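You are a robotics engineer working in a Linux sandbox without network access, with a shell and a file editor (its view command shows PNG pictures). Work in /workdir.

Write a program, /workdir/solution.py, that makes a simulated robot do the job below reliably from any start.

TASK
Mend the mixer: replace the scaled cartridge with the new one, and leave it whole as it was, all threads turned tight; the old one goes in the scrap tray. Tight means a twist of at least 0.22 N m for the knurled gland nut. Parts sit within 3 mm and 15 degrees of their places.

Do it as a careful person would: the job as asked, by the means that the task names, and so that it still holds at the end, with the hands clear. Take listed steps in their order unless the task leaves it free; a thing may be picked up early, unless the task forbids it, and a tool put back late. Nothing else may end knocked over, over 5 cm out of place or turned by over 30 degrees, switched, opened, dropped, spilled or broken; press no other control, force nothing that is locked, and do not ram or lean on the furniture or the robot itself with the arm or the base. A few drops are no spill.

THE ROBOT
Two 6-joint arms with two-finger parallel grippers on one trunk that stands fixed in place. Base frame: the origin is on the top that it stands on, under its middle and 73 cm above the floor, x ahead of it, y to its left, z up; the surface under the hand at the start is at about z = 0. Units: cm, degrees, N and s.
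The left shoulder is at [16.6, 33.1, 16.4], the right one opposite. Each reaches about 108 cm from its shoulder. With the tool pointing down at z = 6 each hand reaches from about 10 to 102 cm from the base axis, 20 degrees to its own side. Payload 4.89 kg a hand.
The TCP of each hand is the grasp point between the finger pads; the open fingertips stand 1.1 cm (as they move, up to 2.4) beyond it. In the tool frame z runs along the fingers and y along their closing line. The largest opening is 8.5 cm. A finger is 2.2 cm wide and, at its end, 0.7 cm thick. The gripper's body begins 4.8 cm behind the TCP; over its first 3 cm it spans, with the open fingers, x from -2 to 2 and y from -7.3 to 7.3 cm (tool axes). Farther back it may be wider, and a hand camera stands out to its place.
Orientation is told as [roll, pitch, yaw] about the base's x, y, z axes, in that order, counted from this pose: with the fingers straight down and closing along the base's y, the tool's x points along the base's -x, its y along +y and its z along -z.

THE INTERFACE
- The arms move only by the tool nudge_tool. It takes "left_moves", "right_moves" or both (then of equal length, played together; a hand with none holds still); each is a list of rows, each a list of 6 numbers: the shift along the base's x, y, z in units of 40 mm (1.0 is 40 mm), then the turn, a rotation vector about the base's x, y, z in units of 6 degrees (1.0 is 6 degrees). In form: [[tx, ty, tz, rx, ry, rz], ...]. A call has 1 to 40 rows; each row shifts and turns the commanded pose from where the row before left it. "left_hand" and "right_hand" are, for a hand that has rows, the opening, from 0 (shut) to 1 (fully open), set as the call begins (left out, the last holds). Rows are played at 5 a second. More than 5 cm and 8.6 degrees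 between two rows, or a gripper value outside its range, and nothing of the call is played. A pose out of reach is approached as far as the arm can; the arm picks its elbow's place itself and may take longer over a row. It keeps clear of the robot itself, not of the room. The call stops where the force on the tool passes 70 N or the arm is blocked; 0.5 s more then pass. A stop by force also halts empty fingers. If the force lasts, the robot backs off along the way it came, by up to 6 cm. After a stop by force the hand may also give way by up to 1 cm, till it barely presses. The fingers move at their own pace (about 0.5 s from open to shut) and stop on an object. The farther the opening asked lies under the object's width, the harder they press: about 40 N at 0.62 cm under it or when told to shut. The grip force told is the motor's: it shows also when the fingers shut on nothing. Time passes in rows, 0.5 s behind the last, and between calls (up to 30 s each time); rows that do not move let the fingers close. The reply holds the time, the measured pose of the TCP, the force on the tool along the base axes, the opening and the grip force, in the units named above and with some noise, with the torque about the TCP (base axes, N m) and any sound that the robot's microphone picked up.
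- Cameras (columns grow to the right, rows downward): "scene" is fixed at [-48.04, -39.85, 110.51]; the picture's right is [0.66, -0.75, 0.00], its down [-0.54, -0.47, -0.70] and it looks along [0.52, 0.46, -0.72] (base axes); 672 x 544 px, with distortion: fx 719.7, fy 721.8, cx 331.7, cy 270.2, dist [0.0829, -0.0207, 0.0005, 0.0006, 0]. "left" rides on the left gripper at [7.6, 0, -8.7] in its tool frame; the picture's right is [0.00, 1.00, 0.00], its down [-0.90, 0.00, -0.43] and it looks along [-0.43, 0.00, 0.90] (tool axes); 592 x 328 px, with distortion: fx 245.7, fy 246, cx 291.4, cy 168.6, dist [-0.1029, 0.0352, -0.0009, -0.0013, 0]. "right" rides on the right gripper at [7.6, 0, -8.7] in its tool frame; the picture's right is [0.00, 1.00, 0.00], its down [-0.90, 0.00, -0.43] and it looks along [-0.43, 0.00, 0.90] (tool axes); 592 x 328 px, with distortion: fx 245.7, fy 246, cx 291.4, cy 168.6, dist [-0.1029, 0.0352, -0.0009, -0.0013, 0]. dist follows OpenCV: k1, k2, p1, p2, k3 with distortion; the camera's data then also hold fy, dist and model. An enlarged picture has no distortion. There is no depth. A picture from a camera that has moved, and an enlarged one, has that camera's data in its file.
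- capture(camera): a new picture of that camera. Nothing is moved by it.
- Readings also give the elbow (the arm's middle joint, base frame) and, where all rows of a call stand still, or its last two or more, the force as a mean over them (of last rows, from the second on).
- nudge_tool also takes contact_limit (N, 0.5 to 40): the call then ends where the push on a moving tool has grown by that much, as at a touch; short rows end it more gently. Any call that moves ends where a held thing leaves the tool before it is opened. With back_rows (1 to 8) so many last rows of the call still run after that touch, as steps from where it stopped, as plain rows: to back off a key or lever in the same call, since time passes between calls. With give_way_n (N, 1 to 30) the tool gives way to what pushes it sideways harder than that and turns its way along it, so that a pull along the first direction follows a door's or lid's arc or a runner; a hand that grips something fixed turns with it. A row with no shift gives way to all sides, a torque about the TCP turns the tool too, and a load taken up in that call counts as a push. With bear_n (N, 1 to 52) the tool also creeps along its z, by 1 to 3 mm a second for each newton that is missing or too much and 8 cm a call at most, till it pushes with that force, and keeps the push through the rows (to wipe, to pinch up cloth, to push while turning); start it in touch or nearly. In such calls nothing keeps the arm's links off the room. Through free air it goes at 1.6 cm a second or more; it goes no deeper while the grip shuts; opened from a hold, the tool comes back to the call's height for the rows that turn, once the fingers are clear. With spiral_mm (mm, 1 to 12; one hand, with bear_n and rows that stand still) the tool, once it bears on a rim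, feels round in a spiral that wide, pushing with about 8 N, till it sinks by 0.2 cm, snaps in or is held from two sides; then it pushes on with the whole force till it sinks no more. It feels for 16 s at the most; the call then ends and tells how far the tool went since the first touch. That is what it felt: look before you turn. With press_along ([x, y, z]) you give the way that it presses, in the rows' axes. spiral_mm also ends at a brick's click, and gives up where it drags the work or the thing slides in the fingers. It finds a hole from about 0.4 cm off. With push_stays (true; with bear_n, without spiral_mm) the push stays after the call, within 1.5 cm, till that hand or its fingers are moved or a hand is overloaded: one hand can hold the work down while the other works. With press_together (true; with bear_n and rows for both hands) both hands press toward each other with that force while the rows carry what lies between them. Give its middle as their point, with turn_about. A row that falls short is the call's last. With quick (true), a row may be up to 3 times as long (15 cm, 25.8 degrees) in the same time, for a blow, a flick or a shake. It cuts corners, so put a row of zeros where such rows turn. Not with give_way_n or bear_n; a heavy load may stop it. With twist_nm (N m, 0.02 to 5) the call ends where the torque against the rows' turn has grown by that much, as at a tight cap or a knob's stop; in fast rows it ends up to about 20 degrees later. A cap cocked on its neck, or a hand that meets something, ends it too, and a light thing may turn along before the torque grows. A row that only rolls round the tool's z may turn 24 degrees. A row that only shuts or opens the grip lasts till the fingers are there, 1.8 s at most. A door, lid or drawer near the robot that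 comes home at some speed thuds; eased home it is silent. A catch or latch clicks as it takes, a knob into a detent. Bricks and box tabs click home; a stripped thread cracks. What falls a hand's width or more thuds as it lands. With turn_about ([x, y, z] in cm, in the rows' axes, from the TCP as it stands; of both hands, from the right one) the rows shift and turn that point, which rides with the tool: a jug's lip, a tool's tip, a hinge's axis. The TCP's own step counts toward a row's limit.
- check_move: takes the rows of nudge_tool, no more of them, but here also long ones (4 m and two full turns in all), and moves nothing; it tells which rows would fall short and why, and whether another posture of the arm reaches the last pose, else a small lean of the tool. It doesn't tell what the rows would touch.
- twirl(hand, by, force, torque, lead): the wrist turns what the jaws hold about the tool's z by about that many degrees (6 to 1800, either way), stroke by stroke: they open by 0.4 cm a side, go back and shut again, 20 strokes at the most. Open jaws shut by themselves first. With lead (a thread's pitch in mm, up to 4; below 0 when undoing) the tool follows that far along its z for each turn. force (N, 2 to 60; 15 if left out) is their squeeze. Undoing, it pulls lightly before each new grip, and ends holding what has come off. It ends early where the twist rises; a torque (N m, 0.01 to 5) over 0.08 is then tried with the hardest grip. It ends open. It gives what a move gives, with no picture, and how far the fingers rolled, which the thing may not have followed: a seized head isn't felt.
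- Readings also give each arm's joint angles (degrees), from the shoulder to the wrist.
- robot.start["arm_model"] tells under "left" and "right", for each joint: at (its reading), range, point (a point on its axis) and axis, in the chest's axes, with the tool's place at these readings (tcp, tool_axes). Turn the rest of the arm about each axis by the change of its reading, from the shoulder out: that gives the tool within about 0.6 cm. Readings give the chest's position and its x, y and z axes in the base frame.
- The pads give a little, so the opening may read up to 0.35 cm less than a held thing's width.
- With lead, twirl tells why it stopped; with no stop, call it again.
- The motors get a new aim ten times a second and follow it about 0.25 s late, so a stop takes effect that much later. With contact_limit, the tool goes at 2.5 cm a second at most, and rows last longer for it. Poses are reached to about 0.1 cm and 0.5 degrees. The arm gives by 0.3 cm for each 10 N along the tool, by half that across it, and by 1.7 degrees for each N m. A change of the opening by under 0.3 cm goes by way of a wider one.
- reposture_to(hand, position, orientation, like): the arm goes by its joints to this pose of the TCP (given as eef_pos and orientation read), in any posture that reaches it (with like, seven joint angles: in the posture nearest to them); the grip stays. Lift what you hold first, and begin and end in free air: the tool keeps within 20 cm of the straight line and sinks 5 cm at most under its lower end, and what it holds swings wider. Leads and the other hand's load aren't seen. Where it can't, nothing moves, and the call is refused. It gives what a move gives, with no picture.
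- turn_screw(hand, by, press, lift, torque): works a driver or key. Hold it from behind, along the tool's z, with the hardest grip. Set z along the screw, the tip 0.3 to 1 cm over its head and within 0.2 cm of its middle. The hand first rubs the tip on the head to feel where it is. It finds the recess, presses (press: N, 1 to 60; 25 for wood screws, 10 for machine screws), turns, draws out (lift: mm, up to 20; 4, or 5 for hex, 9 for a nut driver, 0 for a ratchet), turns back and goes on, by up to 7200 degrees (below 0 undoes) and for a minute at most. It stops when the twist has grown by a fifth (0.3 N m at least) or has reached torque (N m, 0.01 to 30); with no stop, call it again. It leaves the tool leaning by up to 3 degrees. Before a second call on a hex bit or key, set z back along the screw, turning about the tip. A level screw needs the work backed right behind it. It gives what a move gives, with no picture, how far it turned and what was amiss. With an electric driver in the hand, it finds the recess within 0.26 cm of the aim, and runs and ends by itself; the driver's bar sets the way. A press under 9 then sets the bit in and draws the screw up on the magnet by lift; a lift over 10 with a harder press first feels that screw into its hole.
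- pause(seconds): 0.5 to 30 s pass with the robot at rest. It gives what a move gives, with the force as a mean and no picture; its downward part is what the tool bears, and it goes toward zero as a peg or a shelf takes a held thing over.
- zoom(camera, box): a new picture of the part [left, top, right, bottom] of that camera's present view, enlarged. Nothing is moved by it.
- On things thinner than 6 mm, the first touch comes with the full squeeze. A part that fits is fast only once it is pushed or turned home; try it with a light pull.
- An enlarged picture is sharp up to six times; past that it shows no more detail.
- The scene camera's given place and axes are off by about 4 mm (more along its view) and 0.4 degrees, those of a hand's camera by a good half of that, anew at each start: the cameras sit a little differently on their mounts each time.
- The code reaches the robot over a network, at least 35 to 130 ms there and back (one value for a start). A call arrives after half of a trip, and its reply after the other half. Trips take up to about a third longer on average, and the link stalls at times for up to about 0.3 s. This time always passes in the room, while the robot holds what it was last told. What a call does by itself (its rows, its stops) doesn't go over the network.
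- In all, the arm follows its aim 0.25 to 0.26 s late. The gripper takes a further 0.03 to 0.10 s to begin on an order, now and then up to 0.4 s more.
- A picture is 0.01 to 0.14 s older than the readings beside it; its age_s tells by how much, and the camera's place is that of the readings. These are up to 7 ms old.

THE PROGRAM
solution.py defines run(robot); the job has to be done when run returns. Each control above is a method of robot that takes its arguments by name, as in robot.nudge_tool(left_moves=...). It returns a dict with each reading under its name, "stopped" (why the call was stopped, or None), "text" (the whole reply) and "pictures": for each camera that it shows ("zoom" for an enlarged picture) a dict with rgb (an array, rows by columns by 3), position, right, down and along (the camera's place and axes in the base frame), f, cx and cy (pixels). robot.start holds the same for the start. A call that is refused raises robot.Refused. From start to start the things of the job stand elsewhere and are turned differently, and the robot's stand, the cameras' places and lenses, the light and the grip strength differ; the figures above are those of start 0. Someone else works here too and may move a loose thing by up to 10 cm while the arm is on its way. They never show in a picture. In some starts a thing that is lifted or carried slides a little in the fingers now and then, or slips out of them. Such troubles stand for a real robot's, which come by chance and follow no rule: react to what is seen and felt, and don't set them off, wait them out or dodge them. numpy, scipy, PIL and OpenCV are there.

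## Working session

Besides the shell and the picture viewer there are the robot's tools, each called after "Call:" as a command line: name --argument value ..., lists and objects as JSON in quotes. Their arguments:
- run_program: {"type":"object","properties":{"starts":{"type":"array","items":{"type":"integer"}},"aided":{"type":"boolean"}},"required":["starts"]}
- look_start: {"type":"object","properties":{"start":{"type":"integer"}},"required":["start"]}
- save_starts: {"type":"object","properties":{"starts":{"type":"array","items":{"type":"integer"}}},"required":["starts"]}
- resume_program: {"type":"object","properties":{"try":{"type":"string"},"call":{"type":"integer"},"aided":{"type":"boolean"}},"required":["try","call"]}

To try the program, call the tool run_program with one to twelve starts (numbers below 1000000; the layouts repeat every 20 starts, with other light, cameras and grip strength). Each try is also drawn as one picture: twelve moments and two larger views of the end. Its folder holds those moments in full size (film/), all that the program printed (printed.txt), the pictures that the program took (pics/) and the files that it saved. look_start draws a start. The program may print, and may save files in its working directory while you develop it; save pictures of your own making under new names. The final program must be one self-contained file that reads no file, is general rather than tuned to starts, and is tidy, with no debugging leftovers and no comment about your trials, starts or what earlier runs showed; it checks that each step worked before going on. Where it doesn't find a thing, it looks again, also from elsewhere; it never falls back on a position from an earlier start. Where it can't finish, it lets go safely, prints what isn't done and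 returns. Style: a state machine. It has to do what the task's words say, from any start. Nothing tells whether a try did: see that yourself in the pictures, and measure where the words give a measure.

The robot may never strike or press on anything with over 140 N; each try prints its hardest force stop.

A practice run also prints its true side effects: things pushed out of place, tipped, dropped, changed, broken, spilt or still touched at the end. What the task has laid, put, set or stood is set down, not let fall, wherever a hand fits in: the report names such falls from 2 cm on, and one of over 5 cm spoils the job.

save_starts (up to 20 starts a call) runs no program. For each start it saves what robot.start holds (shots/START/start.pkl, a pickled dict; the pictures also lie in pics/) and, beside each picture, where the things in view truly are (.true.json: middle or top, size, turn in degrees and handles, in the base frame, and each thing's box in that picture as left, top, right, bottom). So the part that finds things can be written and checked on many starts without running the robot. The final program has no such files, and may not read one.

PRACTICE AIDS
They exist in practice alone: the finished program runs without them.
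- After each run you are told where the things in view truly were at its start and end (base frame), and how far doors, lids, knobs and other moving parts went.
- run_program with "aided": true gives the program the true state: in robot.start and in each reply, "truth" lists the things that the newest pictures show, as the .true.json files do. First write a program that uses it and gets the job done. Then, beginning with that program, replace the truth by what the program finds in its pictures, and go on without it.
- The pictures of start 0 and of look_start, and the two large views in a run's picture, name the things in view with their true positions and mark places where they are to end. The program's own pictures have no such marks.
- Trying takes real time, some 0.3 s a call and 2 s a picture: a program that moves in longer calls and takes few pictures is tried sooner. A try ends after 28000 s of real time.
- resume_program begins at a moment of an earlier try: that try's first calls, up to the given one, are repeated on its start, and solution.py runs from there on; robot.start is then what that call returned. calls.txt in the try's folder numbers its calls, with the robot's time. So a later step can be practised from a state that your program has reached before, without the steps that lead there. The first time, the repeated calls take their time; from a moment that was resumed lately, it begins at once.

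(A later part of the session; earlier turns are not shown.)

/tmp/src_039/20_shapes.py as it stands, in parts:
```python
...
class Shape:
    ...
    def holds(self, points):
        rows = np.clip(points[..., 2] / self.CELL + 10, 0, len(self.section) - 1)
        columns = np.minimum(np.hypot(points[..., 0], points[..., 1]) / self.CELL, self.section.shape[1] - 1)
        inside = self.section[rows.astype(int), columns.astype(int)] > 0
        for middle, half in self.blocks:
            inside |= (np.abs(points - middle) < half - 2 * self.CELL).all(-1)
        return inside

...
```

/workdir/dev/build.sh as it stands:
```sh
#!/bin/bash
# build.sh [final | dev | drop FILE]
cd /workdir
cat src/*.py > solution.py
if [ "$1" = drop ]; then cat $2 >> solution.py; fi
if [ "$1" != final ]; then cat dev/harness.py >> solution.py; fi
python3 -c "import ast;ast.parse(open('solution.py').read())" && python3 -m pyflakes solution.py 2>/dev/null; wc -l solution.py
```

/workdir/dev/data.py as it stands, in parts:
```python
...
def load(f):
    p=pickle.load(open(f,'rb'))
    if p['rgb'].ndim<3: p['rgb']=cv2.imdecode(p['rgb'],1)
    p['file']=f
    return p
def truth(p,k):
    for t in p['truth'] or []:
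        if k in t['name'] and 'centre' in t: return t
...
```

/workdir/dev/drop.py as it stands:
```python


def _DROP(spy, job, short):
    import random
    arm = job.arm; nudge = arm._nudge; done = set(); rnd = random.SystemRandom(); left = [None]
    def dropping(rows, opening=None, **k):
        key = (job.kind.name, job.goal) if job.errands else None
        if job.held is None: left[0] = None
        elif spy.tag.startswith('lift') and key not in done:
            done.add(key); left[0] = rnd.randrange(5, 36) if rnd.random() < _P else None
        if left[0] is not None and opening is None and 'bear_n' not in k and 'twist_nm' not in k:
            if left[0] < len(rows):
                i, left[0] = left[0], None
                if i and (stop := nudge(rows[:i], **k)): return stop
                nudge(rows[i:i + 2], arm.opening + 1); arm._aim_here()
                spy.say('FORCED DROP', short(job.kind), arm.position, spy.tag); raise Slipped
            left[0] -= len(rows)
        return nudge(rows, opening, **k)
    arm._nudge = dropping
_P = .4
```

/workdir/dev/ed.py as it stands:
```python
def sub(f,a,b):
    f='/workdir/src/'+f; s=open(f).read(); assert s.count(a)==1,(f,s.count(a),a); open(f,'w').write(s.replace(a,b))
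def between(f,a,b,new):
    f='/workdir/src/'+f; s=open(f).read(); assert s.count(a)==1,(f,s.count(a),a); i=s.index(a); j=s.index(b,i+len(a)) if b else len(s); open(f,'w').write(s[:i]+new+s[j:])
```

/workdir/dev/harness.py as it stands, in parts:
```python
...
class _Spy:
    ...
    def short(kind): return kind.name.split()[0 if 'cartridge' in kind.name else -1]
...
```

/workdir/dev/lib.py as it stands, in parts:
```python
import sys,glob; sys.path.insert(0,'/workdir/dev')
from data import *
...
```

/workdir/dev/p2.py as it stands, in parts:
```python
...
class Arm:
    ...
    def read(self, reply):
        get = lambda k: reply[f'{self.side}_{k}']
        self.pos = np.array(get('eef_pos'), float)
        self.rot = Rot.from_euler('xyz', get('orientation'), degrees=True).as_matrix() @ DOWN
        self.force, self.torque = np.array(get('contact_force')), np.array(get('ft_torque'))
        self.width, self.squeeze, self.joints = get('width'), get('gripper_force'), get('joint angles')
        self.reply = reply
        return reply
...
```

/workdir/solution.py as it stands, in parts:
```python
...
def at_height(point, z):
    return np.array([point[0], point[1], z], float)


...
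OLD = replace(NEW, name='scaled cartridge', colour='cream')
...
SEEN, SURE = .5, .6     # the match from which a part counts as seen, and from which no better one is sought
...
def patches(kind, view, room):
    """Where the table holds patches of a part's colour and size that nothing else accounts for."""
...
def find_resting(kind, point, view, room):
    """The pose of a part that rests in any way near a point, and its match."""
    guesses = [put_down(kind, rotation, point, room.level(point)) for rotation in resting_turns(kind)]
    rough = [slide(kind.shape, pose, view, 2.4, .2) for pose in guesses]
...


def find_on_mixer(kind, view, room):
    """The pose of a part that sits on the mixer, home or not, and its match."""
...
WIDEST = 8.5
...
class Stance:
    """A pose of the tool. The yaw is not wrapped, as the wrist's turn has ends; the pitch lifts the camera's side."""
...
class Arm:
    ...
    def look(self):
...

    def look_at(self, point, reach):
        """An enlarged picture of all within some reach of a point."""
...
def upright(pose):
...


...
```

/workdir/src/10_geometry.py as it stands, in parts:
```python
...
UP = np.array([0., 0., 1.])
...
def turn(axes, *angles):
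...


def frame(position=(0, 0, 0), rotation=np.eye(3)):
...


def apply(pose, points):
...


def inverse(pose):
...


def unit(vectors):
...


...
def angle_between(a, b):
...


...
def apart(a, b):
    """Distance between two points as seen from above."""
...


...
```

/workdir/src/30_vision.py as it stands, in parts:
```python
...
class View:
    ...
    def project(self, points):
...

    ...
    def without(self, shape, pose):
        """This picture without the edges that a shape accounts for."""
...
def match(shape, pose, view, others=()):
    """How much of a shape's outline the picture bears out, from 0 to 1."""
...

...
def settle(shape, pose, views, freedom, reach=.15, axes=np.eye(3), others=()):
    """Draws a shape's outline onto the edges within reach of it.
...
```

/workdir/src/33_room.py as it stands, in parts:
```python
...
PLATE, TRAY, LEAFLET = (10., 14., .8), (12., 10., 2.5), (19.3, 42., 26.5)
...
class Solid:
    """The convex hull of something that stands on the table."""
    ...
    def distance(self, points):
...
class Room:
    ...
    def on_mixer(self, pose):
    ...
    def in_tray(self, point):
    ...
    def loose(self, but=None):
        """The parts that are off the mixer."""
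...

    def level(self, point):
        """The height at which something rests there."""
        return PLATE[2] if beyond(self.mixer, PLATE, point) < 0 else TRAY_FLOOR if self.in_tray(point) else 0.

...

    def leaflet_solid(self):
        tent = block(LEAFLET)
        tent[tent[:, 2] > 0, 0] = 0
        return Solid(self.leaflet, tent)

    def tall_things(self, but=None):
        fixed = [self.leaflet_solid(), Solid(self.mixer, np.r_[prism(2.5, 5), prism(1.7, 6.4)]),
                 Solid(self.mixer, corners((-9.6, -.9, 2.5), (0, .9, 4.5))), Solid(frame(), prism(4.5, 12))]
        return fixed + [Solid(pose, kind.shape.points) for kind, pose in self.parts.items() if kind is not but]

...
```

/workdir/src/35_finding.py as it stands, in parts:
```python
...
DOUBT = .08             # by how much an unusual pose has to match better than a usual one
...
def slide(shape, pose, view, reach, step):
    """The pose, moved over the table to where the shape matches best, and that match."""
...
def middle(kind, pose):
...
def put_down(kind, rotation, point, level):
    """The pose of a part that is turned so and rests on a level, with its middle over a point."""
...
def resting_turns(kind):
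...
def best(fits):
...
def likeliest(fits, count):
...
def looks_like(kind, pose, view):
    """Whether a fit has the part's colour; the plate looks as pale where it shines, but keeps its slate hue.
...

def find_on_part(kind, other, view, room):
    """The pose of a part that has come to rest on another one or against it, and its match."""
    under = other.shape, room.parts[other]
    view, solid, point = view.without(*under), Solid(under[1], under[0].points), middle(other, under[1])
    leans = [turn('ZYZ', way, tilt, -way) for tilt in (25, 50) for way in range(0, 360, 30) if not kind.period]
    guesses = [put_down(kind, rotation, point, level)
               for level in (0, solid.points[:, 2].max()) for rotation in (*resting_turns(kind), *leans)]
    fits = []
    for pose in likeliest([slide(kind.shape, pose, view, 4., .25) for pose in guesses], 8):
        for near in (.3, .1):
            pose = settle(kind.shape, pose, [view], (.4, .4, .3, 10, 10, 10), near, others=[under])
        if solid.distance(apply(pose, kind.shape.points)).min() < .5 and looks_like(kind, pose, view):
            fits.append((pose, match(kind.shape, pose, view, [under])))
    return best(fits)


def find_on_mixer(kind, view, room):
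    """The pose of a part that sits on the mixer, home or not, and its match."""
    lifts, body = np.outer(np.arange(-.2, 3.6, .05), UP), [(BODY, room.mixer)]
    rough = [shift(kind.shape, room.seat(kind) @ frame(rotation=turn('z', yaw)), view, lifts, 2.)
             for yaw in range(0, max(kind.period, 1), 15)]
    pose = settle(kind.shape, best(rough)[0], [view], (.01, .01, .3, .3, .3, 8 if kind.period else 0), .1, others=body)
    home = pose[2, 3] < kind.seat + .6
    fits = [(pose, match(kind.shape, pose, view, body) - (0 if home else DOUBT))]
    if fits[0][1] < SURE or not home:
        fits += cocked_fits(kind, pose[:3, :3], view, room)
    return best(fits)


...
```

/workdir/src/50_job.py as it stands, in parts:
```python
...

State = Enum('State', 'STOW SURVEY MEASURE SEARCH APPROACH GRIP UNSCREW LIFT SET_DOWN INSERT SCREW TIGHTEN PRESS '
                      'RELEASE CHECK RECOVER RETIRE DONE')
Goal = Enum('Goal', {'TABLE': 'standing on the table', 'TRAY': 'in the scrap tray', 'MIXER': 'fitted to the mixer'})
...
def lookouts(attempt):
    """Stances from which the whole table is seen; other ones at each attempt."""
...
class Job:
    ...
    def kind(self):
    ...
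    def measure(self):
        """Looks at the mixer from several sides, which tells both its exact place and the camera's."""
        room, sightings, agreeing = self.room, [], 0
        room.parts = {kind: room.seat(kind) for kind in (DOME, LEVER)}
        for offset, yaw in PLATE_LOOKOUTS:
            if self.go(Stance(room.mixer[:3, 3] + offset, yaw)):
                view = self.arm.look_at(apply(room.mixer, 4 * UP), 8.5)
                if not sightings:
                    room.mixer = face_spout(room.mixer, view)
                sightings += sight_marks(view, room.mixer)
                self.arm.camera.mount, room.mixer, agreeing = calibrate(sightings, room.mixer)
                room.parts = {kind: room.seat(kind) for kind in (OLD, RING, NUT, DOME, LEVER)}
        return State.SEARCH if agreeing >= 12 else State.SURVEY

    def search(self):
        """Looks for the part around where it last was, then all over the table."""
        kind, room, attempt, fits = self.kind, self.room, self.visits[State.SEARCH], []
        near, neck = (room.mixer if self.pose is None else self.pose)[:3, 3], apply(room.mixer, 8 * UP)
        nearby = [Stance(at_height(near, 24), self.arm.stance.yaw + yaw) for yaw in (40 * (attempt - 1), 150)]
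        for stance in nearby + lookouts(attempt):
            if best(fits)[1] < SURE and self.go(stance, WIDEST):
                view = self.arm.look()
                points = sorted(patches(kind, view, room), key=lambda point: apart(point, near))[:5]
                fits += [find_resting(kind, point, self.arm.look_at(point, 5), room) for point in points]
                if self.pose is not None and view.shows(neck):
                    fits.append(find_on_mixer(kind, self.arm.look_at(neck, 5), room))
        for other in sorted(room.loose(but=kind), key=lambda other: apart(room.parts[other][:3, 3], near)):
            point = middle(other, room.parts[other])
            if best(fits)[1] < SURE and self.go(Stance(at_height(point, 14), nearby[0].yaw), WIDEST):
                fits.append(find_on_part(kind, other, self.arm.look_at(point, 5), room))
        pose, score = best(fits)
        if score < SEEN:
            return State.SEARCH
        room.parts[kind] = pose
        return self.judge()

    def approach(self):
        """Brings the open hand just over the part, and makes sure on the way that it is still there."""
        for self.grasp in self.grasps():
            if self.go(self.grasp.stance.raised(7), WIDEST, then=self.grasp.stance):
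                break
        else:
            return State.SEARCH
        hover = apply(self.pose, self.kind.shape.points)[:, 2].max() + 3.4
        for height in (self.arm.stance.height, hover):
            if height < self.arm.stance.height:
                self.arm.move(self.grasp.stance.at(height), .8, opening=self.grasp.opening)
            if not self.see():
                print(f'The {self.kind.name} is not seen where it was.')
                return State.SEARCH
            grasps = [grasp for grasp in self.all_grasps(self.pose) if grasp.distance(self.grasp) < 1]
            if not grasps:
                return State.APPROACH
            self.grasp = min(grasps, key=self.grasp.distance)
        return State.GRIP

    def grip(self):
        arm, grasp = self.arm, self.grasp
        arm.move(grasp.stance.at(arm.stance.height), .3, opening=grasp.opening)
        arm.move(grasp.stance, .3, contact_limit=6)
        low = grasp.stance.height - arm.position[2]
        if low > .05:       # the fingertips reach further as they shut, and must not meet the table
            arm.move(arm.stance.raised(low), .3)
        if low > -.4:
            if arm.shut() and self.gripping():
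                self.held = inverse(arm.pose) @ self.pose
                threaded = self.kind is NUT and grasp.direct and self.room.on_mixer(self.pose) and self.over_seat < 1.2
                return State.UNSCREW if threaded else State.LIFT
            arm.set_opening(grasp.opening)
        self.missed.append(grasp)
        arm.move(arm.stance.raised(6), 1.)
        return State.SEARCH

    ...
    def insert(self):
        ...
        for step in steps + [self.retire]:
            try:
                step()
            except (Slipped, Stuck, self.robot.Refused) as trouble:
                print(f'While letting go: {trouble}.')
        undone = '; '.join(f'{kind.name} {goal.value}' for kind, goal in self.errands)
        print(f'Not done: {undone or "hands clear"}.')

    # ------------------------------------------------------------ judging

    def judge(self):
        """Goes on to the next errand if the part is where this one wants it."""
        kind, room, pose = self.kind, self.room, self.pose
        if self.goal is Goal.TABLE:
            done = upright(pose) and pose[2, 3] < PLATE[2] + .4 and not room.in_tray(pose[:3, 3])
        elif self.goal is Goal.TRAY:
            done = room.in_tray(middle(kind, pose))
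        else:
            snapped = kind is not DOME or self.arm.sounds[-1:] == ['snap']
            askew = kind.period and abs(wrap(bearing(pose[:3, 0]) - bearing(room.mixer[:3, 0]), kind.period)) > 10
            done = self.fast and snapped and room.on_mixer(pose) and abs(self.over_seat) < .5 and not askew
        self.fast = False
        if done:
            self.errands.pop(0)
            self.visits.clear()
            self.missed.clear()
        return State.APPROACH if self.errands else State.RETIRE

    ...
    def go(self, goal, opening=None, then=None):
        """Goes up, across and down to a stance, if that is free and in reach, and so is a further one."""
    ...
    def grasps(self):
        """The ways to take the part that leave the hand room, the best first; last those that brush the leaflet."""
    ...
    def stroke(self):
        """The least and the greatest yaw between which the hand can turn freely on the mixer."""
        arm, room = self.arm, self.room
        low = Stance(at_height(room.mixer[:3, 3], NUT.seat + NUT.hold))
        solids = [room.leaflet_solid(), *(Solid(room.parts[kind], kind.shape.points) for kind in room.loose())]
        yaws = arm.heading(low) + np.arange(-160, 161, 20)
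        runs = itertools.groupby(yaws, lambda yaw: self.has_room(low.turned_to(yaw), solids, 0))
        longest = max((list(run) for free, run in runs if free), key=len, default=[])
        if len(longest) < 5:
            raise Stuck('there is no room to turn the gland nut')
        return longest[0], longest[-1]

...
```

```bash
cd /workdir; cat > /tmp/e.py <<'EOF'
import sys; sys.path.insert(0,'/workdir/dev')
from ed import *
between('35_finding.py','def find_on_part(kind, other, view, room):','def find_on_mixer','''def sink(kind, pose, view, shape, place):
    """The pose, moved along the line of sight to where the part meets the table or a shape in some place."""
    shifts = np.outer(np.arange(-1.5, 1.5, .05), unit(middle(kind, pose) - view.eye))
    points = apply(pose, kind.shape.points[::3]) + shifts[:, None]
    meets = (shape.holds(apply(inverse(place), points)) | (points[..., 2] < 0)).any(1)
    return frame(shifts[meets.argmax() - 1]) @ pose if meets.any() and not meets[0] else pose


def find_on_part(kind, other, view, room):
    """The pose of a part that has come to rest on another one or against it, and its match."""
    under = other.shape, room.parts[other]
    view, point, fits = view.without(*under), middle(other, under[1]), []
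    solid, rests = Solid(under[1], other.shape.points), list(resting_turns(kind))
    leans = [turn('ZYZ', way, tilt, -way) for tilt in (20, 45) for way in range(0, 360, 30)]
    for level, (rotations, lean) in itertools.product((0, solid.points[:, 2].max()), ((rests, 0), (leans, 10))):
        rough = [slide(kind.shape, put_down(kind, rotation, point, level), view, 4., .25) for rotation in rotations]
        for pose in likeliest(rough, 3):
            for near in (.3, .1, .1):
                pose = sink(kind, pose, view, *under) if near < .3 else pose
                pose = settle(kind.shape, pose, [view], (.4, .4, 0, lean, lean, 10), near, others=[under])
            if solid.distance(apply(pose, kind.shape.points)).min() < .5 and looks_like(kind, pose, view):
                fits.append((pose, match(kind.shape, pose, view, [under]) - DOUBT * bool(lean)))
    return best(fits)


''')
EOF
python3 /tmp/e.py
cat > dev/r4.py <<'EOF'
from lib import *
import re,time
from multiprocessing import Pool
def cases():
    out=[]
    for log in sorted(glob.glob('/workdir/runs/04[4-9]_start*/log.txt')):
        L=open(log).read().split('\n')
        for a,b in zip(L,L[1:]):
            if 'find_on_part' in b and 'zoom' in a:
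                out.append((glob.glob(os.path.dirname(log)+'/%03d_*.pkl'%int(a.split()[0]))[0],b))
    return out
def one(c):
    f,old=c; v=view(f); room=v.room
    other=min(room.loose(but=v.kind),key=lambda k:np.linalg.norm(v.project(middle(k,room.parts[k]))-v.size/2))
    t0=time.process_time(); pose,s=find_on_part(v.kind,other,v,room); t=truth(v.p,v.key)
    there=t is not None and apart(t['centre'],middle(other,room.parts[other]))<5.5
    txt='%s on %s: %.2f (old %s)'%(short(f)[4:],other.name[-5:],s,old.split()[3])
    if pose is not None and there:
        c=apply(pose,(v.kind.shape.low+v.kind.shape.high)/2); txt+=' err %s tilt %.0f/%s'%(c-t['centre'],angle_between(pose[:3,2],UP),t['tilt'])
    return there,s,txt+' %.0fs'%(time.process_time()-t0)
if __name__=='__main__':
    R=Pool(os.cpu_count()).map(one,cases())
    for there,s,txt in R:
        if there: print(txt)
    print('negatives',sum(not r[0] for r in R)); 
    for there,s,txt in sorted(R,key=lambda r:-r[1]):
        if not there and s>.38: print(txt)
EOF
cd dev; nproc; OMP_NUM_THREADS=1 python3 r4.py
```

```text
2
400/267_search_ring-tab on dome: 0.56 (old 0.77) err [-1.05 -0.04  1.98] tilt 0/23 2s
400/313_search_ring-tab on lever: 0.61 (old 0.62) err [ 0.14 -0.14  0.47] tilt 23/23 3s
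400/358_search_ring-tab on lever: 0.62 (old 0.76) err [ 0.05 -0.12  0.47] tilt 24/23 3s
401/271_search_ring-tab on d nut: 0.70 (old 0.73) err [ 0.03 -0.05 -0.03] tilt 0/0 3s
401/449_search_new-mix on d nut: 0.68 (old 0.68) err [ 0.1  -0.01 -0.01] tilt 0/0 7s
402/274_search_nut-tab on dome: 0.78 (old 0.78) err [ 0.02 -0.03 -0.  ] tilt 0/0 4s
402/362_search_ring-tab on lever: 0.75 (old 0.78) err [ 0.    0.01 -0.03] tilt 0/2 3s
402/517_search_new-mix on dome: 0.64 (old 0.67) err [0.03 0.01 0.  ] tilt 0/0 7s
402/609_search_ring-mix on lever: 0.72 (old 0.71) err [ 0.01  0.03 -0.03] tilt 0/1 3s
403/258_search_ring-tab on dome: 0.79 (old 0.80) err [-0.04 -0.01 -0.02] tilt 0/0 3s
403/322_search_ring-tab on lever: 0.77 (old 0.78) err [-0.01  0.06 -0.03] tilt 0/0 3s
403/621_search_ring-mix on dome: 0.74 (old 0.75) err [-0.07  0.05 -0.02] tilt 0/0 3s
404/255_search_ring-tab on dome: 0.79 (old 0.80) err [-0.04 -0.04 -0.02] tilt 0/0 3s
404/407_search_ring-tab on dome: 0.66 (old 0.68) err [-0.08  0.   -0.02] tilt 0/0 3s
404/595_search_ring-mix on dome: 0.76 (old 0.77) err [-0.03 -0.04 -0.02] tilt 0/0 3s
405/220_search_nut-tab on dome: 0.79 (old 0.79) err [-0.01  0.02 -0.01] tilt 0/0 4s
405/528_search_ring-mix on d nut: 0.72 (old 0.73) err [ 0.06 -0.04 -0.03] tilt 0/180 2s
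406/192_search_nut-tab on dome: 0.80 (old 0.80) err [ 0.    0.03 -0.01] tilt 0/0 5s
406/355_search_ring-tab on d nut: 0.72 (old 0.73) err [ 0.06  0.   -0.03] tilt 0/0 3s
406/418_search_ring-tab on d nut: 0.73 (old 0.75) err [-0.01  0.03 -0.03] tilt 0/0 2s
406/575_search_new-mix on lever: 0.61 (old 0.62) err [-0.   -0.01 -0.01] tilt 0/0 7s
407/223_search_ring-tab on d nut: 0.70 (old 0.71) err [-0.04  0.01 -0.03] tilt 0/0 3s
407/289_search_ring-tab on lever: 0.75 (old 0.79) err [ 0.05  0.   -0.03] tilt 0/2 3s
407/486_search_ring-mix on d nut: 0.65 (old 0.64) err [-0.03  0.03 -0.03] tilt 0/0 3s
408/166_search_nut-tab on lever: 0.57 (old 0.76) err [-0.1  -0.04 -0.3 ] tilt 33/34 5s
408/255_search_ring-tab on lever: 0.78 (old 0.80) err [-0.04  0.03 -0.03] tilt 0/0 4s
408/398_search_ring-mix on dome: 0.81 (old 0.71) err [ 0.01  0.01 -0.02] tilt 0/0 3s
409/279_search_ring-tab on dome: 0.74 (old 0.74) err [ 0.01  0.02 -0.02] tilt 0/0 3s
409/387_search_ring-tab on dome: 0.76 (old 0.78) err [-0.03  0.01 -0.02] tilt 0/0 3s
409/528_search_new-mix on d nut: 0.51 (old 0.53) err [ 0.05  0.07 -0.01] tilt 0/0 8s
409/639_search_ring-mix on d nut: 0.69 (old 0.69) err [ 0.07 -0.02 -0.03] tilt 0/0 3s
410/224_search_nut-tab on dome: 0.77 (old 0.77) err [ 0.02 -0.   -0.  ] tilt 0/0 4s
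410/310_search_ring-tab on dome: 0.75 (old 0.71) err [ 0.03  0.03 -0.02] tilt 0/0 2s
410/362_search_ring-tab on dome: 0.68 (old 0.68) err [ 0.    0.02 -0.02] tilt 0/0 3s
410/424_search_ring-tab on dome: 0.74 (old 0.76) err [ 0.03  0.   -0.02] tilt 0/0 3s
410/501_search_scaled-tra on d nut: 0.61 (old 0.62) err [-0.01  0.   -0.01] tilt 0/0 7s
410/665_search_ring-mix on dome: 0.76 (old 0.77) err [-0.04 -0.03 -0.02] tilt 0/0 3s
411/266_search_ring-tab on dome: 0.80 (old 0.81) err [-0.02  0.06 -0.02] tilt 0/0 3s
411/378_search_ring-tab on dome: 0.69 (old 0.71) err [-0.07 -0.05 -0.02] tilt 0/0 3s
411/522_search_ring-mix on d nut: 0.75 (old 0.76) err [ 0.03 -0.04 -0.03] tilt 0/0 2s
negatives 11
409/382_search_ring-tab on lever: 0.40 (old 0.47) 3s
```

```bash
cd /workdir; cat > /tmp/e.py <<'EOF'
import sys; sys.path.insert(0,'/workdir/dev')
from ed import *
sub('33_room.py','''    def level(self, point):''','''    def neighbours(self, kind):
        """The loose parts that leave a finger little room beside a part, the nearest first."""
        points = apply(self.parts[kind], kind.shape.points[::10])
        gaps = {other: self.solid(other).distance(points).min() for other in self.loose(but=kind)}
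        return sorted((other for other in gaps if gaps[other] < 2.5), key=gaps.get)

    def level(self, point):''')
sub('33_room.py','''    def leaflet_solid(self):''','''    def solid(self, kind):
        return Solid(self.parts[kind], kind.shape.points)

    def leaflet_solid(self):''')
sub('33_room.py','''        return fixed + [Solid(pose, kind.shape.points) for kind, pose in self.parts.items() if kind is not but]''','''        return fixed + [self.solid(kind) for kind in self.parts if kind is not but]''')
sub('35_finding.py','''    solid, rests = Solid(under[1], other.shape.points), list(resting_turns(kind))''','''    solid, rests = room.solid(other), list(resting_turns(kind))''')
sub('50_job.py','''        solids = [room.leaflet_solid(), *(Solid(room.parts[kind], kind.shape.points) for kind in room.loose())]
''','''        solids = [room.leaflet_solid(), *map(room.solid, room.loose())]
''')
sub('50_job.py','''State = Enum('State', 'STOW SURVEY MEASURE SEARCH APPROACH GRIP UNSCREW LIFT SET_DOWN INSERT SCREW TIGHTEN PRESS '
                      'RELEASE CHECK RECOVER RETIRE DONE')''','''State = Enum('State', 'STOW SURVEY MEASURE SEARCH APPROACH MAKE_WAY GRIP UNSCREW LIFT SET_DOWN INSERT SCREW TIGHTEN '
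                      'PRESS RELEASE CHECK RECOVER RETIRE DONE')''')
sub('50_job.py','''                break
        else:
            return State.SEARCH
        hover''','''                break
        else:
            return State.MAKE_WAY
        hover''')
sub('50_job.py','''    def grip(self):''','''    def make_way(self):
        """The part can't be taken as it lies: puts in an errand that moves a neighbour of it away."""
        errands = self.errands
        for other in self.room.neighbours(self.kind):
            put_back = [(OLD, Goal.TRAY)] if other is OLD else []
            self.errands = [(other, Goal.TABLE), errands[0], *put_back, *errands[1:]]
            if self.grasps():
                return State.APPROACH
        self.errands = errands
        return State.SEARCH

    def grip(self):''')
sub('50_job.py','''            done = upright(pose) and pose[2, 3] < PLATE[2] + .4 and not room.in_tray(pose[:3, 3])''','''            done = upright(pose) and not (room.on_mixer(pose) or room.in_tray(pose[:3, 3]) or room.neighbours(kind))''')
sub('50_job.py','''        """Looks for the part around where it last was, then all over the table."""''','''        """Looks for the part around where it last was, then all over the table, then on the other loose parts."""''')
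EOF
python3 /tmp/e.py; dev/build.sh final; awk 'length>120' solution.py; diff /tmp/final_039.py solution.py
```

```text
1518 solution.py
4a5
> import copy
330a332,339
>     def without(self, shape, pose):
>         """This picture without the edges that a shape accounts for."""
>         view = copy.copy(self)
>         view.edges, view._blurred = self.edges.copy(), {}
>         for pixel in self.outline(shape, pose)[1]:
>             cv2.circle(view.edges, np.int32(pixel.round()).tolist(), round(.1 * self.scale(pose[:3, 3])), (0, 0), -1)
>         return view
> 
436a446,455
>     def loose(self, but=None):
>         """The parts that are off the mixer."""
>         return [kind for kind, pose in self.parts.items() if kind is not but and not self.on_mixer(pose)]
> 
>     def neighbours(self, kind):
>         """The loose parts that leave a finger little room beside a part, the nearest first."""
>         points = apply(self.parts[kind], kind.shape.points[::10])
>         gaps = {other: self.solid(other).distance(points).min() for other in self.loose(but=kind)}
>         return sorted((other for other in gaps if gaps[other] < 2.5), key=gaps.get)
> 
444a464,466
>     def solid(self, kind):
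>         return Solid(self.parts[kind], kind.shape.points)
> 
453c475
<         return fixed + [Solid(pose, kind.shape.points) for kind, pose in self.parts.items() if kind is not but]
---
>         return fixed + [self.solid(kind) for kind in self.parts if kind is not but]
603,604c625,629
< def has_colour(kind, pose, view):
<     """Whether a fit has the part's colour; the plate looks as pale where it shines, but keeps its slate hue."""
---
> def looks_like(kind, pose, view):
>     """Whether a fit has the part's colour; the plate looks as pale where it shines, but keeps its slate hue.
> 
>     A ring that is seen edge-on doesn't count, as any straight edge looks like that.
>     """
607c632,633
<     return own > .2 * inside.sum() and slate < .75 * inside.sum()
---
>     edge_on = kind is RING and abs(unit(view.eye - pose[:3, 3]) @ pose[:3, 2]) < .2
>     return own > .2 * inside.sum() and slate < .75 * inside.sum() and not edge_on
611c637
<     """Whether a fit has the part's colour, and table, plate or tray round it; a drawing on the leaflet has not."""
---
>     """Whether a fit looks like the part, and has table, plate or tray round it; a drawing on the leaflet has not."""
616c642
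<     return gap > .5 and has_colour(kind, pose, view) and (ground * around).sum() > .5 * around.sum()
---
>     return gap > .5 and looks_like(kind, pose, view) and (ground * around).sum() > .5 * around.sum()
626a653,677
> def sink(kind, pose, view, shape, place):
>     """The pose, moved along the line of sight to where the part meets the table or a shape in some place."""
>     shifts = np.outer(np.arange(-1.5, 1.5, .05), unit(middle(kind, pose) - view.eye))
>     points = apply(pose, kind.shape.points[::3]) + shifts[:, None]
>     meets = (shape.holds(apply(inverse(place), points)) | (points[..., 2] < 0)).any(1)
>     return frame(shifts[meets.argmax() - 1]) @ pose if meets.any() and not meets[0] else pose
> 
> 
> def find_on_part(kind, other, view, room):
>     """The pose of a part that has come to rest on another one or against it, and its match."""
>     under = other.shape, room.parts[other]
>     view, point, fits = view.without(*under), middle(other, under[1]), []
>     solid, rests = room.solid(other), list(resting_turns(kind))
>     leans = [turn('ZYZ', way, tilt, -way) for tilt in (20, 45) for way in range(0, 360, 30)]
>     for level, (rotations, lean) in itertools.product((0, solid.points[:, 2].max()), ((rests, 0), (leans, 10))):
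>         rough = [slide(kind.shape, put_down(kind, rotation, point, level), view, 4., .25) for rotation in rotations]
>         for pose in likeliest(rough, 3):
>             for near in (.3, .1, .1):
>                 pose = sink(kind, pose, view, *under) if near < .3 else pose
>                 pose = settle(kind.shape, pose, [view], (.4, .4, 0, lean, lean, 10), near, others=[under])
>             if solid.distance(apply(pose, kind.shape.points)).min() < .5 and looks_like(kind, pose, view):
>                 fits.append((pose, match(kind.shape, pose, view, [under]) - DOUBT * bool(lean)))
>     return best(fits)
> 
> 
649c700
<         if pose[2, 3] > kind.seat + .4 and room.on_mixer(pose) and has_colour(kind, pose, view):
---
>         if pose[2, 3] > kind.seat + .4 and room.on_mixer(pose) and looks_like(kind, pose, view):
968,969c1019,1020
< State = Enum('State', 'STOW SURVEY MEASURE SEARCH APPROACH GRIP UNSCREW LIFT SET_DOWN INSERT SCREW TIGHTEN PRESS '
<                       'RELEASE CHECK RECOVER RETIRE DONE')
---
> State = Enum('State', 'STOW SURVEY MEASURE SEARCH APPROACH MAKE_WAY GRIP UNSCREW LIFT SET_DOWN INSERT SCREW TIGHTEN '
>                       'PRESS RELEASE CHECK RECOVER RETIRE DONE')
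1073c1124
<         """Looks for the part around where it last was, then all over the table."""
---
>         """Looks for the part around where it last was, then all over the table, then on the other loose parts."""
1083a1135,1138
>         for other in sorted(room.loose(but=kind), key=lambda other: apart(room.parts[other][:3, 3], near)):
>             point = middle(other, room.parts[other])
>             if best(fits)[1] < SURE and self.go(Stance(at_height(point, 14), nearby[0].yaw), WIDEST):
>                 fits.append(find_on_part(kind, other, self.arm.look_at(point, 5), room))
1096c1151
<             return State.SEARCH
---
>             return State.MAKE_WAY
1109a1165,1175
>     def make_way(self):
>         """The part can't be taken as it lies: puts in an errand that moves a neighbour of it away."""
>         errands = self.errands
>         for other in self.room.neighbours(self.kind):
>             put_back = [(OLD, Goal.TRAY)] if other is OLD else []
>             self.errands = [(other, Goal.TABLE), errands[0], *put_back, *errands[1:]]
>             if self.grasps():
>                 return State.APPROACH
>         self.errands = errands
>         return State.SEARCH
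> 
1267c1333
<             done = upright(pose) and not room.on_mixer(pose) and not room.in_tray(pose[:3, 3])
---
>             done = upright(pose) and not (room.on_mixer(pose) or room.in_tray(pose[:3, 3]) or room.neighbours(kind))
1431,1432c1497
<         solids = [Solid(pose, kind.shape.points) for kind, pose in room.parts.items() if not room.on_mixer(pose)]
<         solids.append(room.leaflet_solid())
---
>         solids = [room.leaflet_solid(), *map(room.solid, room.loose())]
```

```bash
cd /workdir; for s in 404 405 406 409 410 411 401; do echo "== $s"; grep -n "find_\|refit\|not seen\|STACK\|APPROACH" runs/044_start$s/log.txt | awk '/STACK ring/{p=1} /STACK (new|scaled)/{p=0} p' | awk '!/find_|refit/ || $4>0.5' | grep -v "in_hand" | grep -B5 "not seen" | cut -c1-150; done
```

```text
== 404
324:##    refit ring 0.91 foot [21.68 25.59  3.87] tilt 2 yaw -1 | err [-0.04 -0.01 -0.05] tilt 0 dyaw -0 (0.2s)
327:##    refit ring 0.88 foot [21.66 25.59  3.87] tilt 2 yaw -1 | err [-0.05 -0.02 -0.05] tilt 0 dyaw -0 (0.1s)
341:## STACK ring on dome
385:##    find_on_mixer ring 0.63 foot [28.99 10.    6.33] tilt 0 yaw 0 | err [  8.29 -14.7    2.41] tilt 0 dyaw 0 (0.1s)
386:## APPROACH ring-tab 3 t 430.3
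391:## The pressure ring is not seen where it was.
431:##    find_on_mixer ring 0.56 foot [28.98 10.    7.62] tilt 0 yaw 0 | err [  8.28 -14.7    3.7 ] tilt 0 dyaw 0 (1.0s)
453:##    find_on_mixer ring 0.64 foot [28.99  9.99  6.97] tilt 0 yaw 0 | err [  8.29 -14.71   3.05] tilt 0 dyaw 0 (0.1s)
454:## APPROACH ring-tab 4 t 509.0
458:## The pressure ring is not seen where it was.
--
964:##    refit dome 0.87 foot [21.02 24.77 -0.  ] tilt 0 yaw 0 | err [0.02 0.07 0.05] tilt 0 dyaw 0 (0.2s)
967:##    refit dome 0.82 foot [20.99 24.72 -0.  ] tilt 0 yaw 0 | err [-0.01  0.02  0.05] tilt 0 dyaw 0 (0.2s)
996:##    find_on_mixer dome 0.65 foot [28.97 10.    4.98] tilt 0 yaw 0 | err [-0.03 -0.    0.03] tilt 0 dyaw 0 (0.1s)
997:## APPROACH lever-mix 1 t 1053.9
1002:##    refit lever 0.81 foot [16.99 16.99  0.  ] tilt 0 yaw -29 | err [-0.    0.02 -0.03] tilt 0 dyaw -1 (0.2s)
1007:## The lever is not seen where it was.
== 405
393:##    refit new 0.71 foot [21.99 -6.43  0.  ] tilt 0 yaw 107 | err [-0.01 -0.03  0.  ] tilt 0 dyaw 1 (0.3s)
530:## STACK ring on nut
546:##    find_resting ring 0.57 foot [22.87 26.63  1.48] tilt 90 yaw 96 | err [-0.17  2.51 -1.92] tilt 180 dyaw -0 (1.2s)
574:##    find_on_mixer ring 0.65 foot [33.99  4.98  6.84] tilt 0 yaw 0 | err [ 10.99 -19.52   3.82] tilt 180 dyaw 0 (0.1s)
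575:## APPROACH ring-mix 3 t 624.0
579:## The pressure ring is not seen where it was.
614:##    find_resting ring 0.72 foot [22.52 26.34  0.99] tilt 5 yaw 0 | err [-0.47  1.81 -2.03] tilt 180 dyaw 0 (1.2s)
615:## APPROACH ring-mix 4 t 666.3
621:## The pressure ring is not seen where it was.
== 406
282:## STACK ring on nut
349:##    find_on_mixer ring 0.69 foot [24.   19.97  6.61] tilt 0 yaw 0 | err [-25.4   28.07   3.59] tilt 0 dyaw 0 (0.1s)
350:## APPROACH ring-tab 2 t 403.7
354:## The pressure ring is not seen where it was.
== 409
336:##    refit ring 0.84 foot [29.42 -7.6   3.91] tilt 2 yaw -1 | err [ 0.01  0.01 -0.01] tilt 0 dyaw -0 (0.2s)
339:##    refit ring 0.80 foot [29.42 -7.58  3.91] tilt 2 yaw -1 | err [ 0.01  0.03 -0.01] tilt 0 dyaw -0 (0.2s)
353:## STACK ring on dome
396:##    find_on_mixer ring 0.67 foot [28.98  5.01  6.71] tilt 0 yaw 0 | err [-0.82 13.61  2.79] tilt 0 dyaw 0 (0.1s)
397:## APPROACH ring-tab 3 t 398.1
401:## The pressure ring is not seen where it was.
== 410
322:## STACK ring on dome
378:##    find_on_mixer ring 0.52 foot [23.89 14.72  7.74] tilt 21 yaw -1 | err [-11.22  33.93   3.8 ] tilt 0 dyaw -0 (1.7s)
382:##    find_on_part ring 0.71 foot [ 35.37 -19.07   4.24] tilt 30 yaw -0 | err [-0.02  0.03  0.27] tilt 0 dyaw -0 (2.2s)
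383:## APPROACH ring-tab 2 t 454.8
390:## The pressure ring is not seen where it was.
== 411
344:##    refit ring 0.86 foot [31.75 19.66  3.98] tilt 1 yaw -1 | err [-0.05  0.05  0.06] tilt 0 dyaw -0 (0.2s)
347:##    refit ring 0.79 foot [31.75 19.68  3.98] tilt 1 yaw -1 | err [-0.06  0.08  0.06] tilt 0 dyaw -0 (0.2s)
361:## STACK ring on dome
407:##    find_on_mixer ring 0.61 foot [34.   5.   7.1] tilt 0 yaw -0 | err [  1.7  -13.7    3.18] tilt 0 dyaw -0 (0.1s)
408:## APPROACH ring-tab 3 t 430.8
412:## The pressure ring is not seen where it was.
== 401
```

```bash
cd /workdir/dev; cat > r5.py <<'EOF'
from lib import *
import re
rows=[]
for log in sorted(glob.glob('/workdir/runs/0[234]*_start*/log.txt')):
    L=open(log).read().split('\n')
    for a,b in zip(L,L[1:]):
        if 'find_on_mixer' in b and 'zoom' in a and ('search' in a or 'approach' in a) and 'err' in b:
            fs=glob.glob(os.path.dirname(log)+'/%03d_*.pkl'%int(a.split()[0]))
            if not fs: continue
            err=np.array(re.search(r'err \[(.*?)\]',b).group(1).split(),float); s=float(b.split()[3])
            if 'approach' in a and np.linalg.norm(err)<2: continue
            p=pickle.load(open(fs[0],'rb')); neck=apply(p['room']['mixer'],8*UP); d=np.array(p['position'])-neck
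            rows.append((b.split()[2],np.linalg.norm(err)<2,s,np.linalg.norm(d),angle_between(d,UP),short(fs[0])))
for k in ('ring','nut','dome','lever','new','scaled'):
    R=[r for r in rows if r[0]==k]; print(k,len(R))
    print('  true :',' '.join('%.2f(%.0f,%.0f)'%r[2:5] for r in R if r[1]))
    print('  false:',' '.join('%.2f(%.0f,%.0f)'%r[2:5] for r in sorted(R,key=lambda r:-r[2]) if not r[1] and r[2]>.44))
    print('  false close:',' '.join('%.2f(%.0f,%.0f)'%r[2:5] for r in sorted(R,key=lambda r:-r[2]) if not r[1] and r[3]<29 and r[2]>.3))
EOF
python3 r5.py
```

```text
ring 219
  true : 0.69(26,17) 0.52(26,18) 0.51(26,17) 0.57(26,16) 0.57(26,17) 0.58(26,17) 0.54(26,18) 0.61(26,17) 0.69(26,17) 0.71(26,17) 0.68(26,17) 0.72(26,17) 0.69(26,17) 0.69(26,17) 0.78(28,27)
  false: 0.69(39,4) 0.67(45,4) 0.66(39,4) 0.65(39,5) 0.64(45,4) 0.63(45,6) 0.61(45,3) 0.60(34,44) 0.60(40,14) 0.60(45,9) 0.60(45,6) 0.58(45,10) 0.58(46,12) 0.58(39,6) 0.57(39,10) 0.57(46,12) 0.56(46,14) 0.56(46,14) 0.55(46,11) 0.55(39,11) 0.54(40,14) 0.54(45,6) 0.53(40,14) 0.53(45,11) 0.53(41,17) 0.53(39,10) 0.53(45,9) 0.52(39,11) 0.51(46,12) 0.51(40,13) 0.50(45,9) 0.50(40,13) 0.50(48,21) 0.50(26,17) 0.50(26,17) 0.50(40,14) 0.50(40,13) 0.50(41,17) 0.50(40,12) 0.50(26,17) 0.49(46,14) 0.49(40,17) 0.49(41,19) 0.49(45,9) 0.49(40,13) 0.48(41,17) 0.48(40,13) 0.48(41,19) 0.48(41,19) 0.48(48,21) 0.47(46,15) 0.47(41,17) 0.47(47,17) 0.47(39,5) 0.46(26,18) 0.46(26,18) 0.46(26,17) 0.46(26,17) 0.45(47,17) 0.45(41,19) 0.45(26,17)
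  false close: 0.50(26,17) 0.50(26,17) 0.50(26,17) 0.46(26,18) 0.46(26,18) 0.46(26,17) 0.46(26,17) 0.45(26,17) 0.44(18,23) 0.44(19,24) 0.43(26,17) 0.42(18,24) 0.42(26,17) 0.42(26,17) 0.40(19,23) 0.39(18,24) 0.38(18,24) 0.38(27,23) 0.37(18,24) 0.34(27,25) 0.32(29,31) 0.31(26,17)
nut 49
  true : 0.82(26,17) 0.85(26,17) 0.85(26,17) 0.83(26,14) 0.77(26,17) 0.79(26,17) 0.79(26,17) 0.73(26,19) 0.81(26,17) 0.69(26,17) 0.83(26,17)
  false: 0.56(39,6) 0.56(39,4) 0.55(39,10) 0.54(25,12)
  false close: 0.54(25,12) 0.37(25,14) 0.31(29,32)
dome 18
  true : 0.79(26,17) 0.76(26,17) 0.82(26,17) 0.71(26,18) 0.81(26,17) 0.80(26,18) 0.67(28,28) 0.80(26,17)
  false: 
  false close: 0.38(29,30)
lever 43
  true : 0.75(26,17)
  false: 0.45(46,13)
  false close: 0.42(26,17) 0.38(26,17) 0.36(26,17) 0.34(26,20) 0.34(26,17) 0.31(26,17)
new 36
  true : 
  false: 0.52(39,4)
  false close: 0.31(26,17)
scaled 33
  true : 
  false: 
  false close: 0.37(29,31)
```

```bash
cd /workdir; cat > /tmp/e.py <<'EOF'
import sys; sys.path.insert(0,'/workdir/dev')
from ed import *
between('50_job.py','    def search(self):','    def approach(self):','''    def search(self):
        """Looks for the part around where it last was, then everywhere, till it is sure of it."""
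        attempt, fits = self.visits[State.SEARCH], []
        near = (self.room.mixer if self.pose is None else self.pose)[:3, 3]
        yaws = self.arm.stance.yaw + 40 * (attempt - 1) + np.array([0, 150])
        stances = [Stance(at_height(near, 24), yaw) for yaw in yaws] + lookouts(attempt)
        for fit in itertools.chain(self.scan_perches(near, 6, yaws[0]), self.scan_table(near, stances),
                                   self.scan_perches(near, math.inf, yaws[1])):
            fits.append(fit)
            if fit[1] >= SURE:
                break
        pose, score = best(fits)
        if score < SEEN:
            return State.SEARCH
        self.room.parts[self.kind] = pose
        return self.judge()

''')
sub('50_job.py','''    # ------------------------------------------------------------ judging

''','''    # ------------------------------------------------------------ looking and judging

    def scan_table(self, near, stances):
        """The best fit of the part on table, plate or tray from each stance."""
        kind, room = self.kind, self.room
        for stance in stances:
            if self.go(stance, WIDEST):
                points = sorted(patches(kind, self.arm.look(), room), key=lambda point: apart(point, near))[:5]
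                yield best([find_resting(kind, point, self.arm.look_at(point, 5), room) for point in points])

    def scan_perches(self, near, reach, yaw):
        """The fits of the part on the mixer and on the loose parts within some reach, each from close by."""
        kind, room = self.kind, self.room
        perches = [(apply(room.mixer, 8 * UP), None)] if self.pose is not None else []
        perches += [(middle(other, room.parts[other]), other) for other in room.loose(but=kind)]
        for point, other in sorted(perches, key=lambda perch: apart(perch[0], near)):
            if apart(point, near) < reach and self.go(Stance(at_height(point, 18), yaw), WIDEST):
                view = self.arm.look_at(point, 5)
                yield find_on_part(kind, other, view, room) if other else find_on_mixer(kind, view, room)

''')
EOF
python3 /tmp/e.py; dev/build.sh final; awk 'length>120' solution.py; sed -i 's/^_P = .4/_P = .45/' dev/drop.py; dev/build.sh drop dev/stack.py
```

```text
1531 solution.py
1652 solution.py
```

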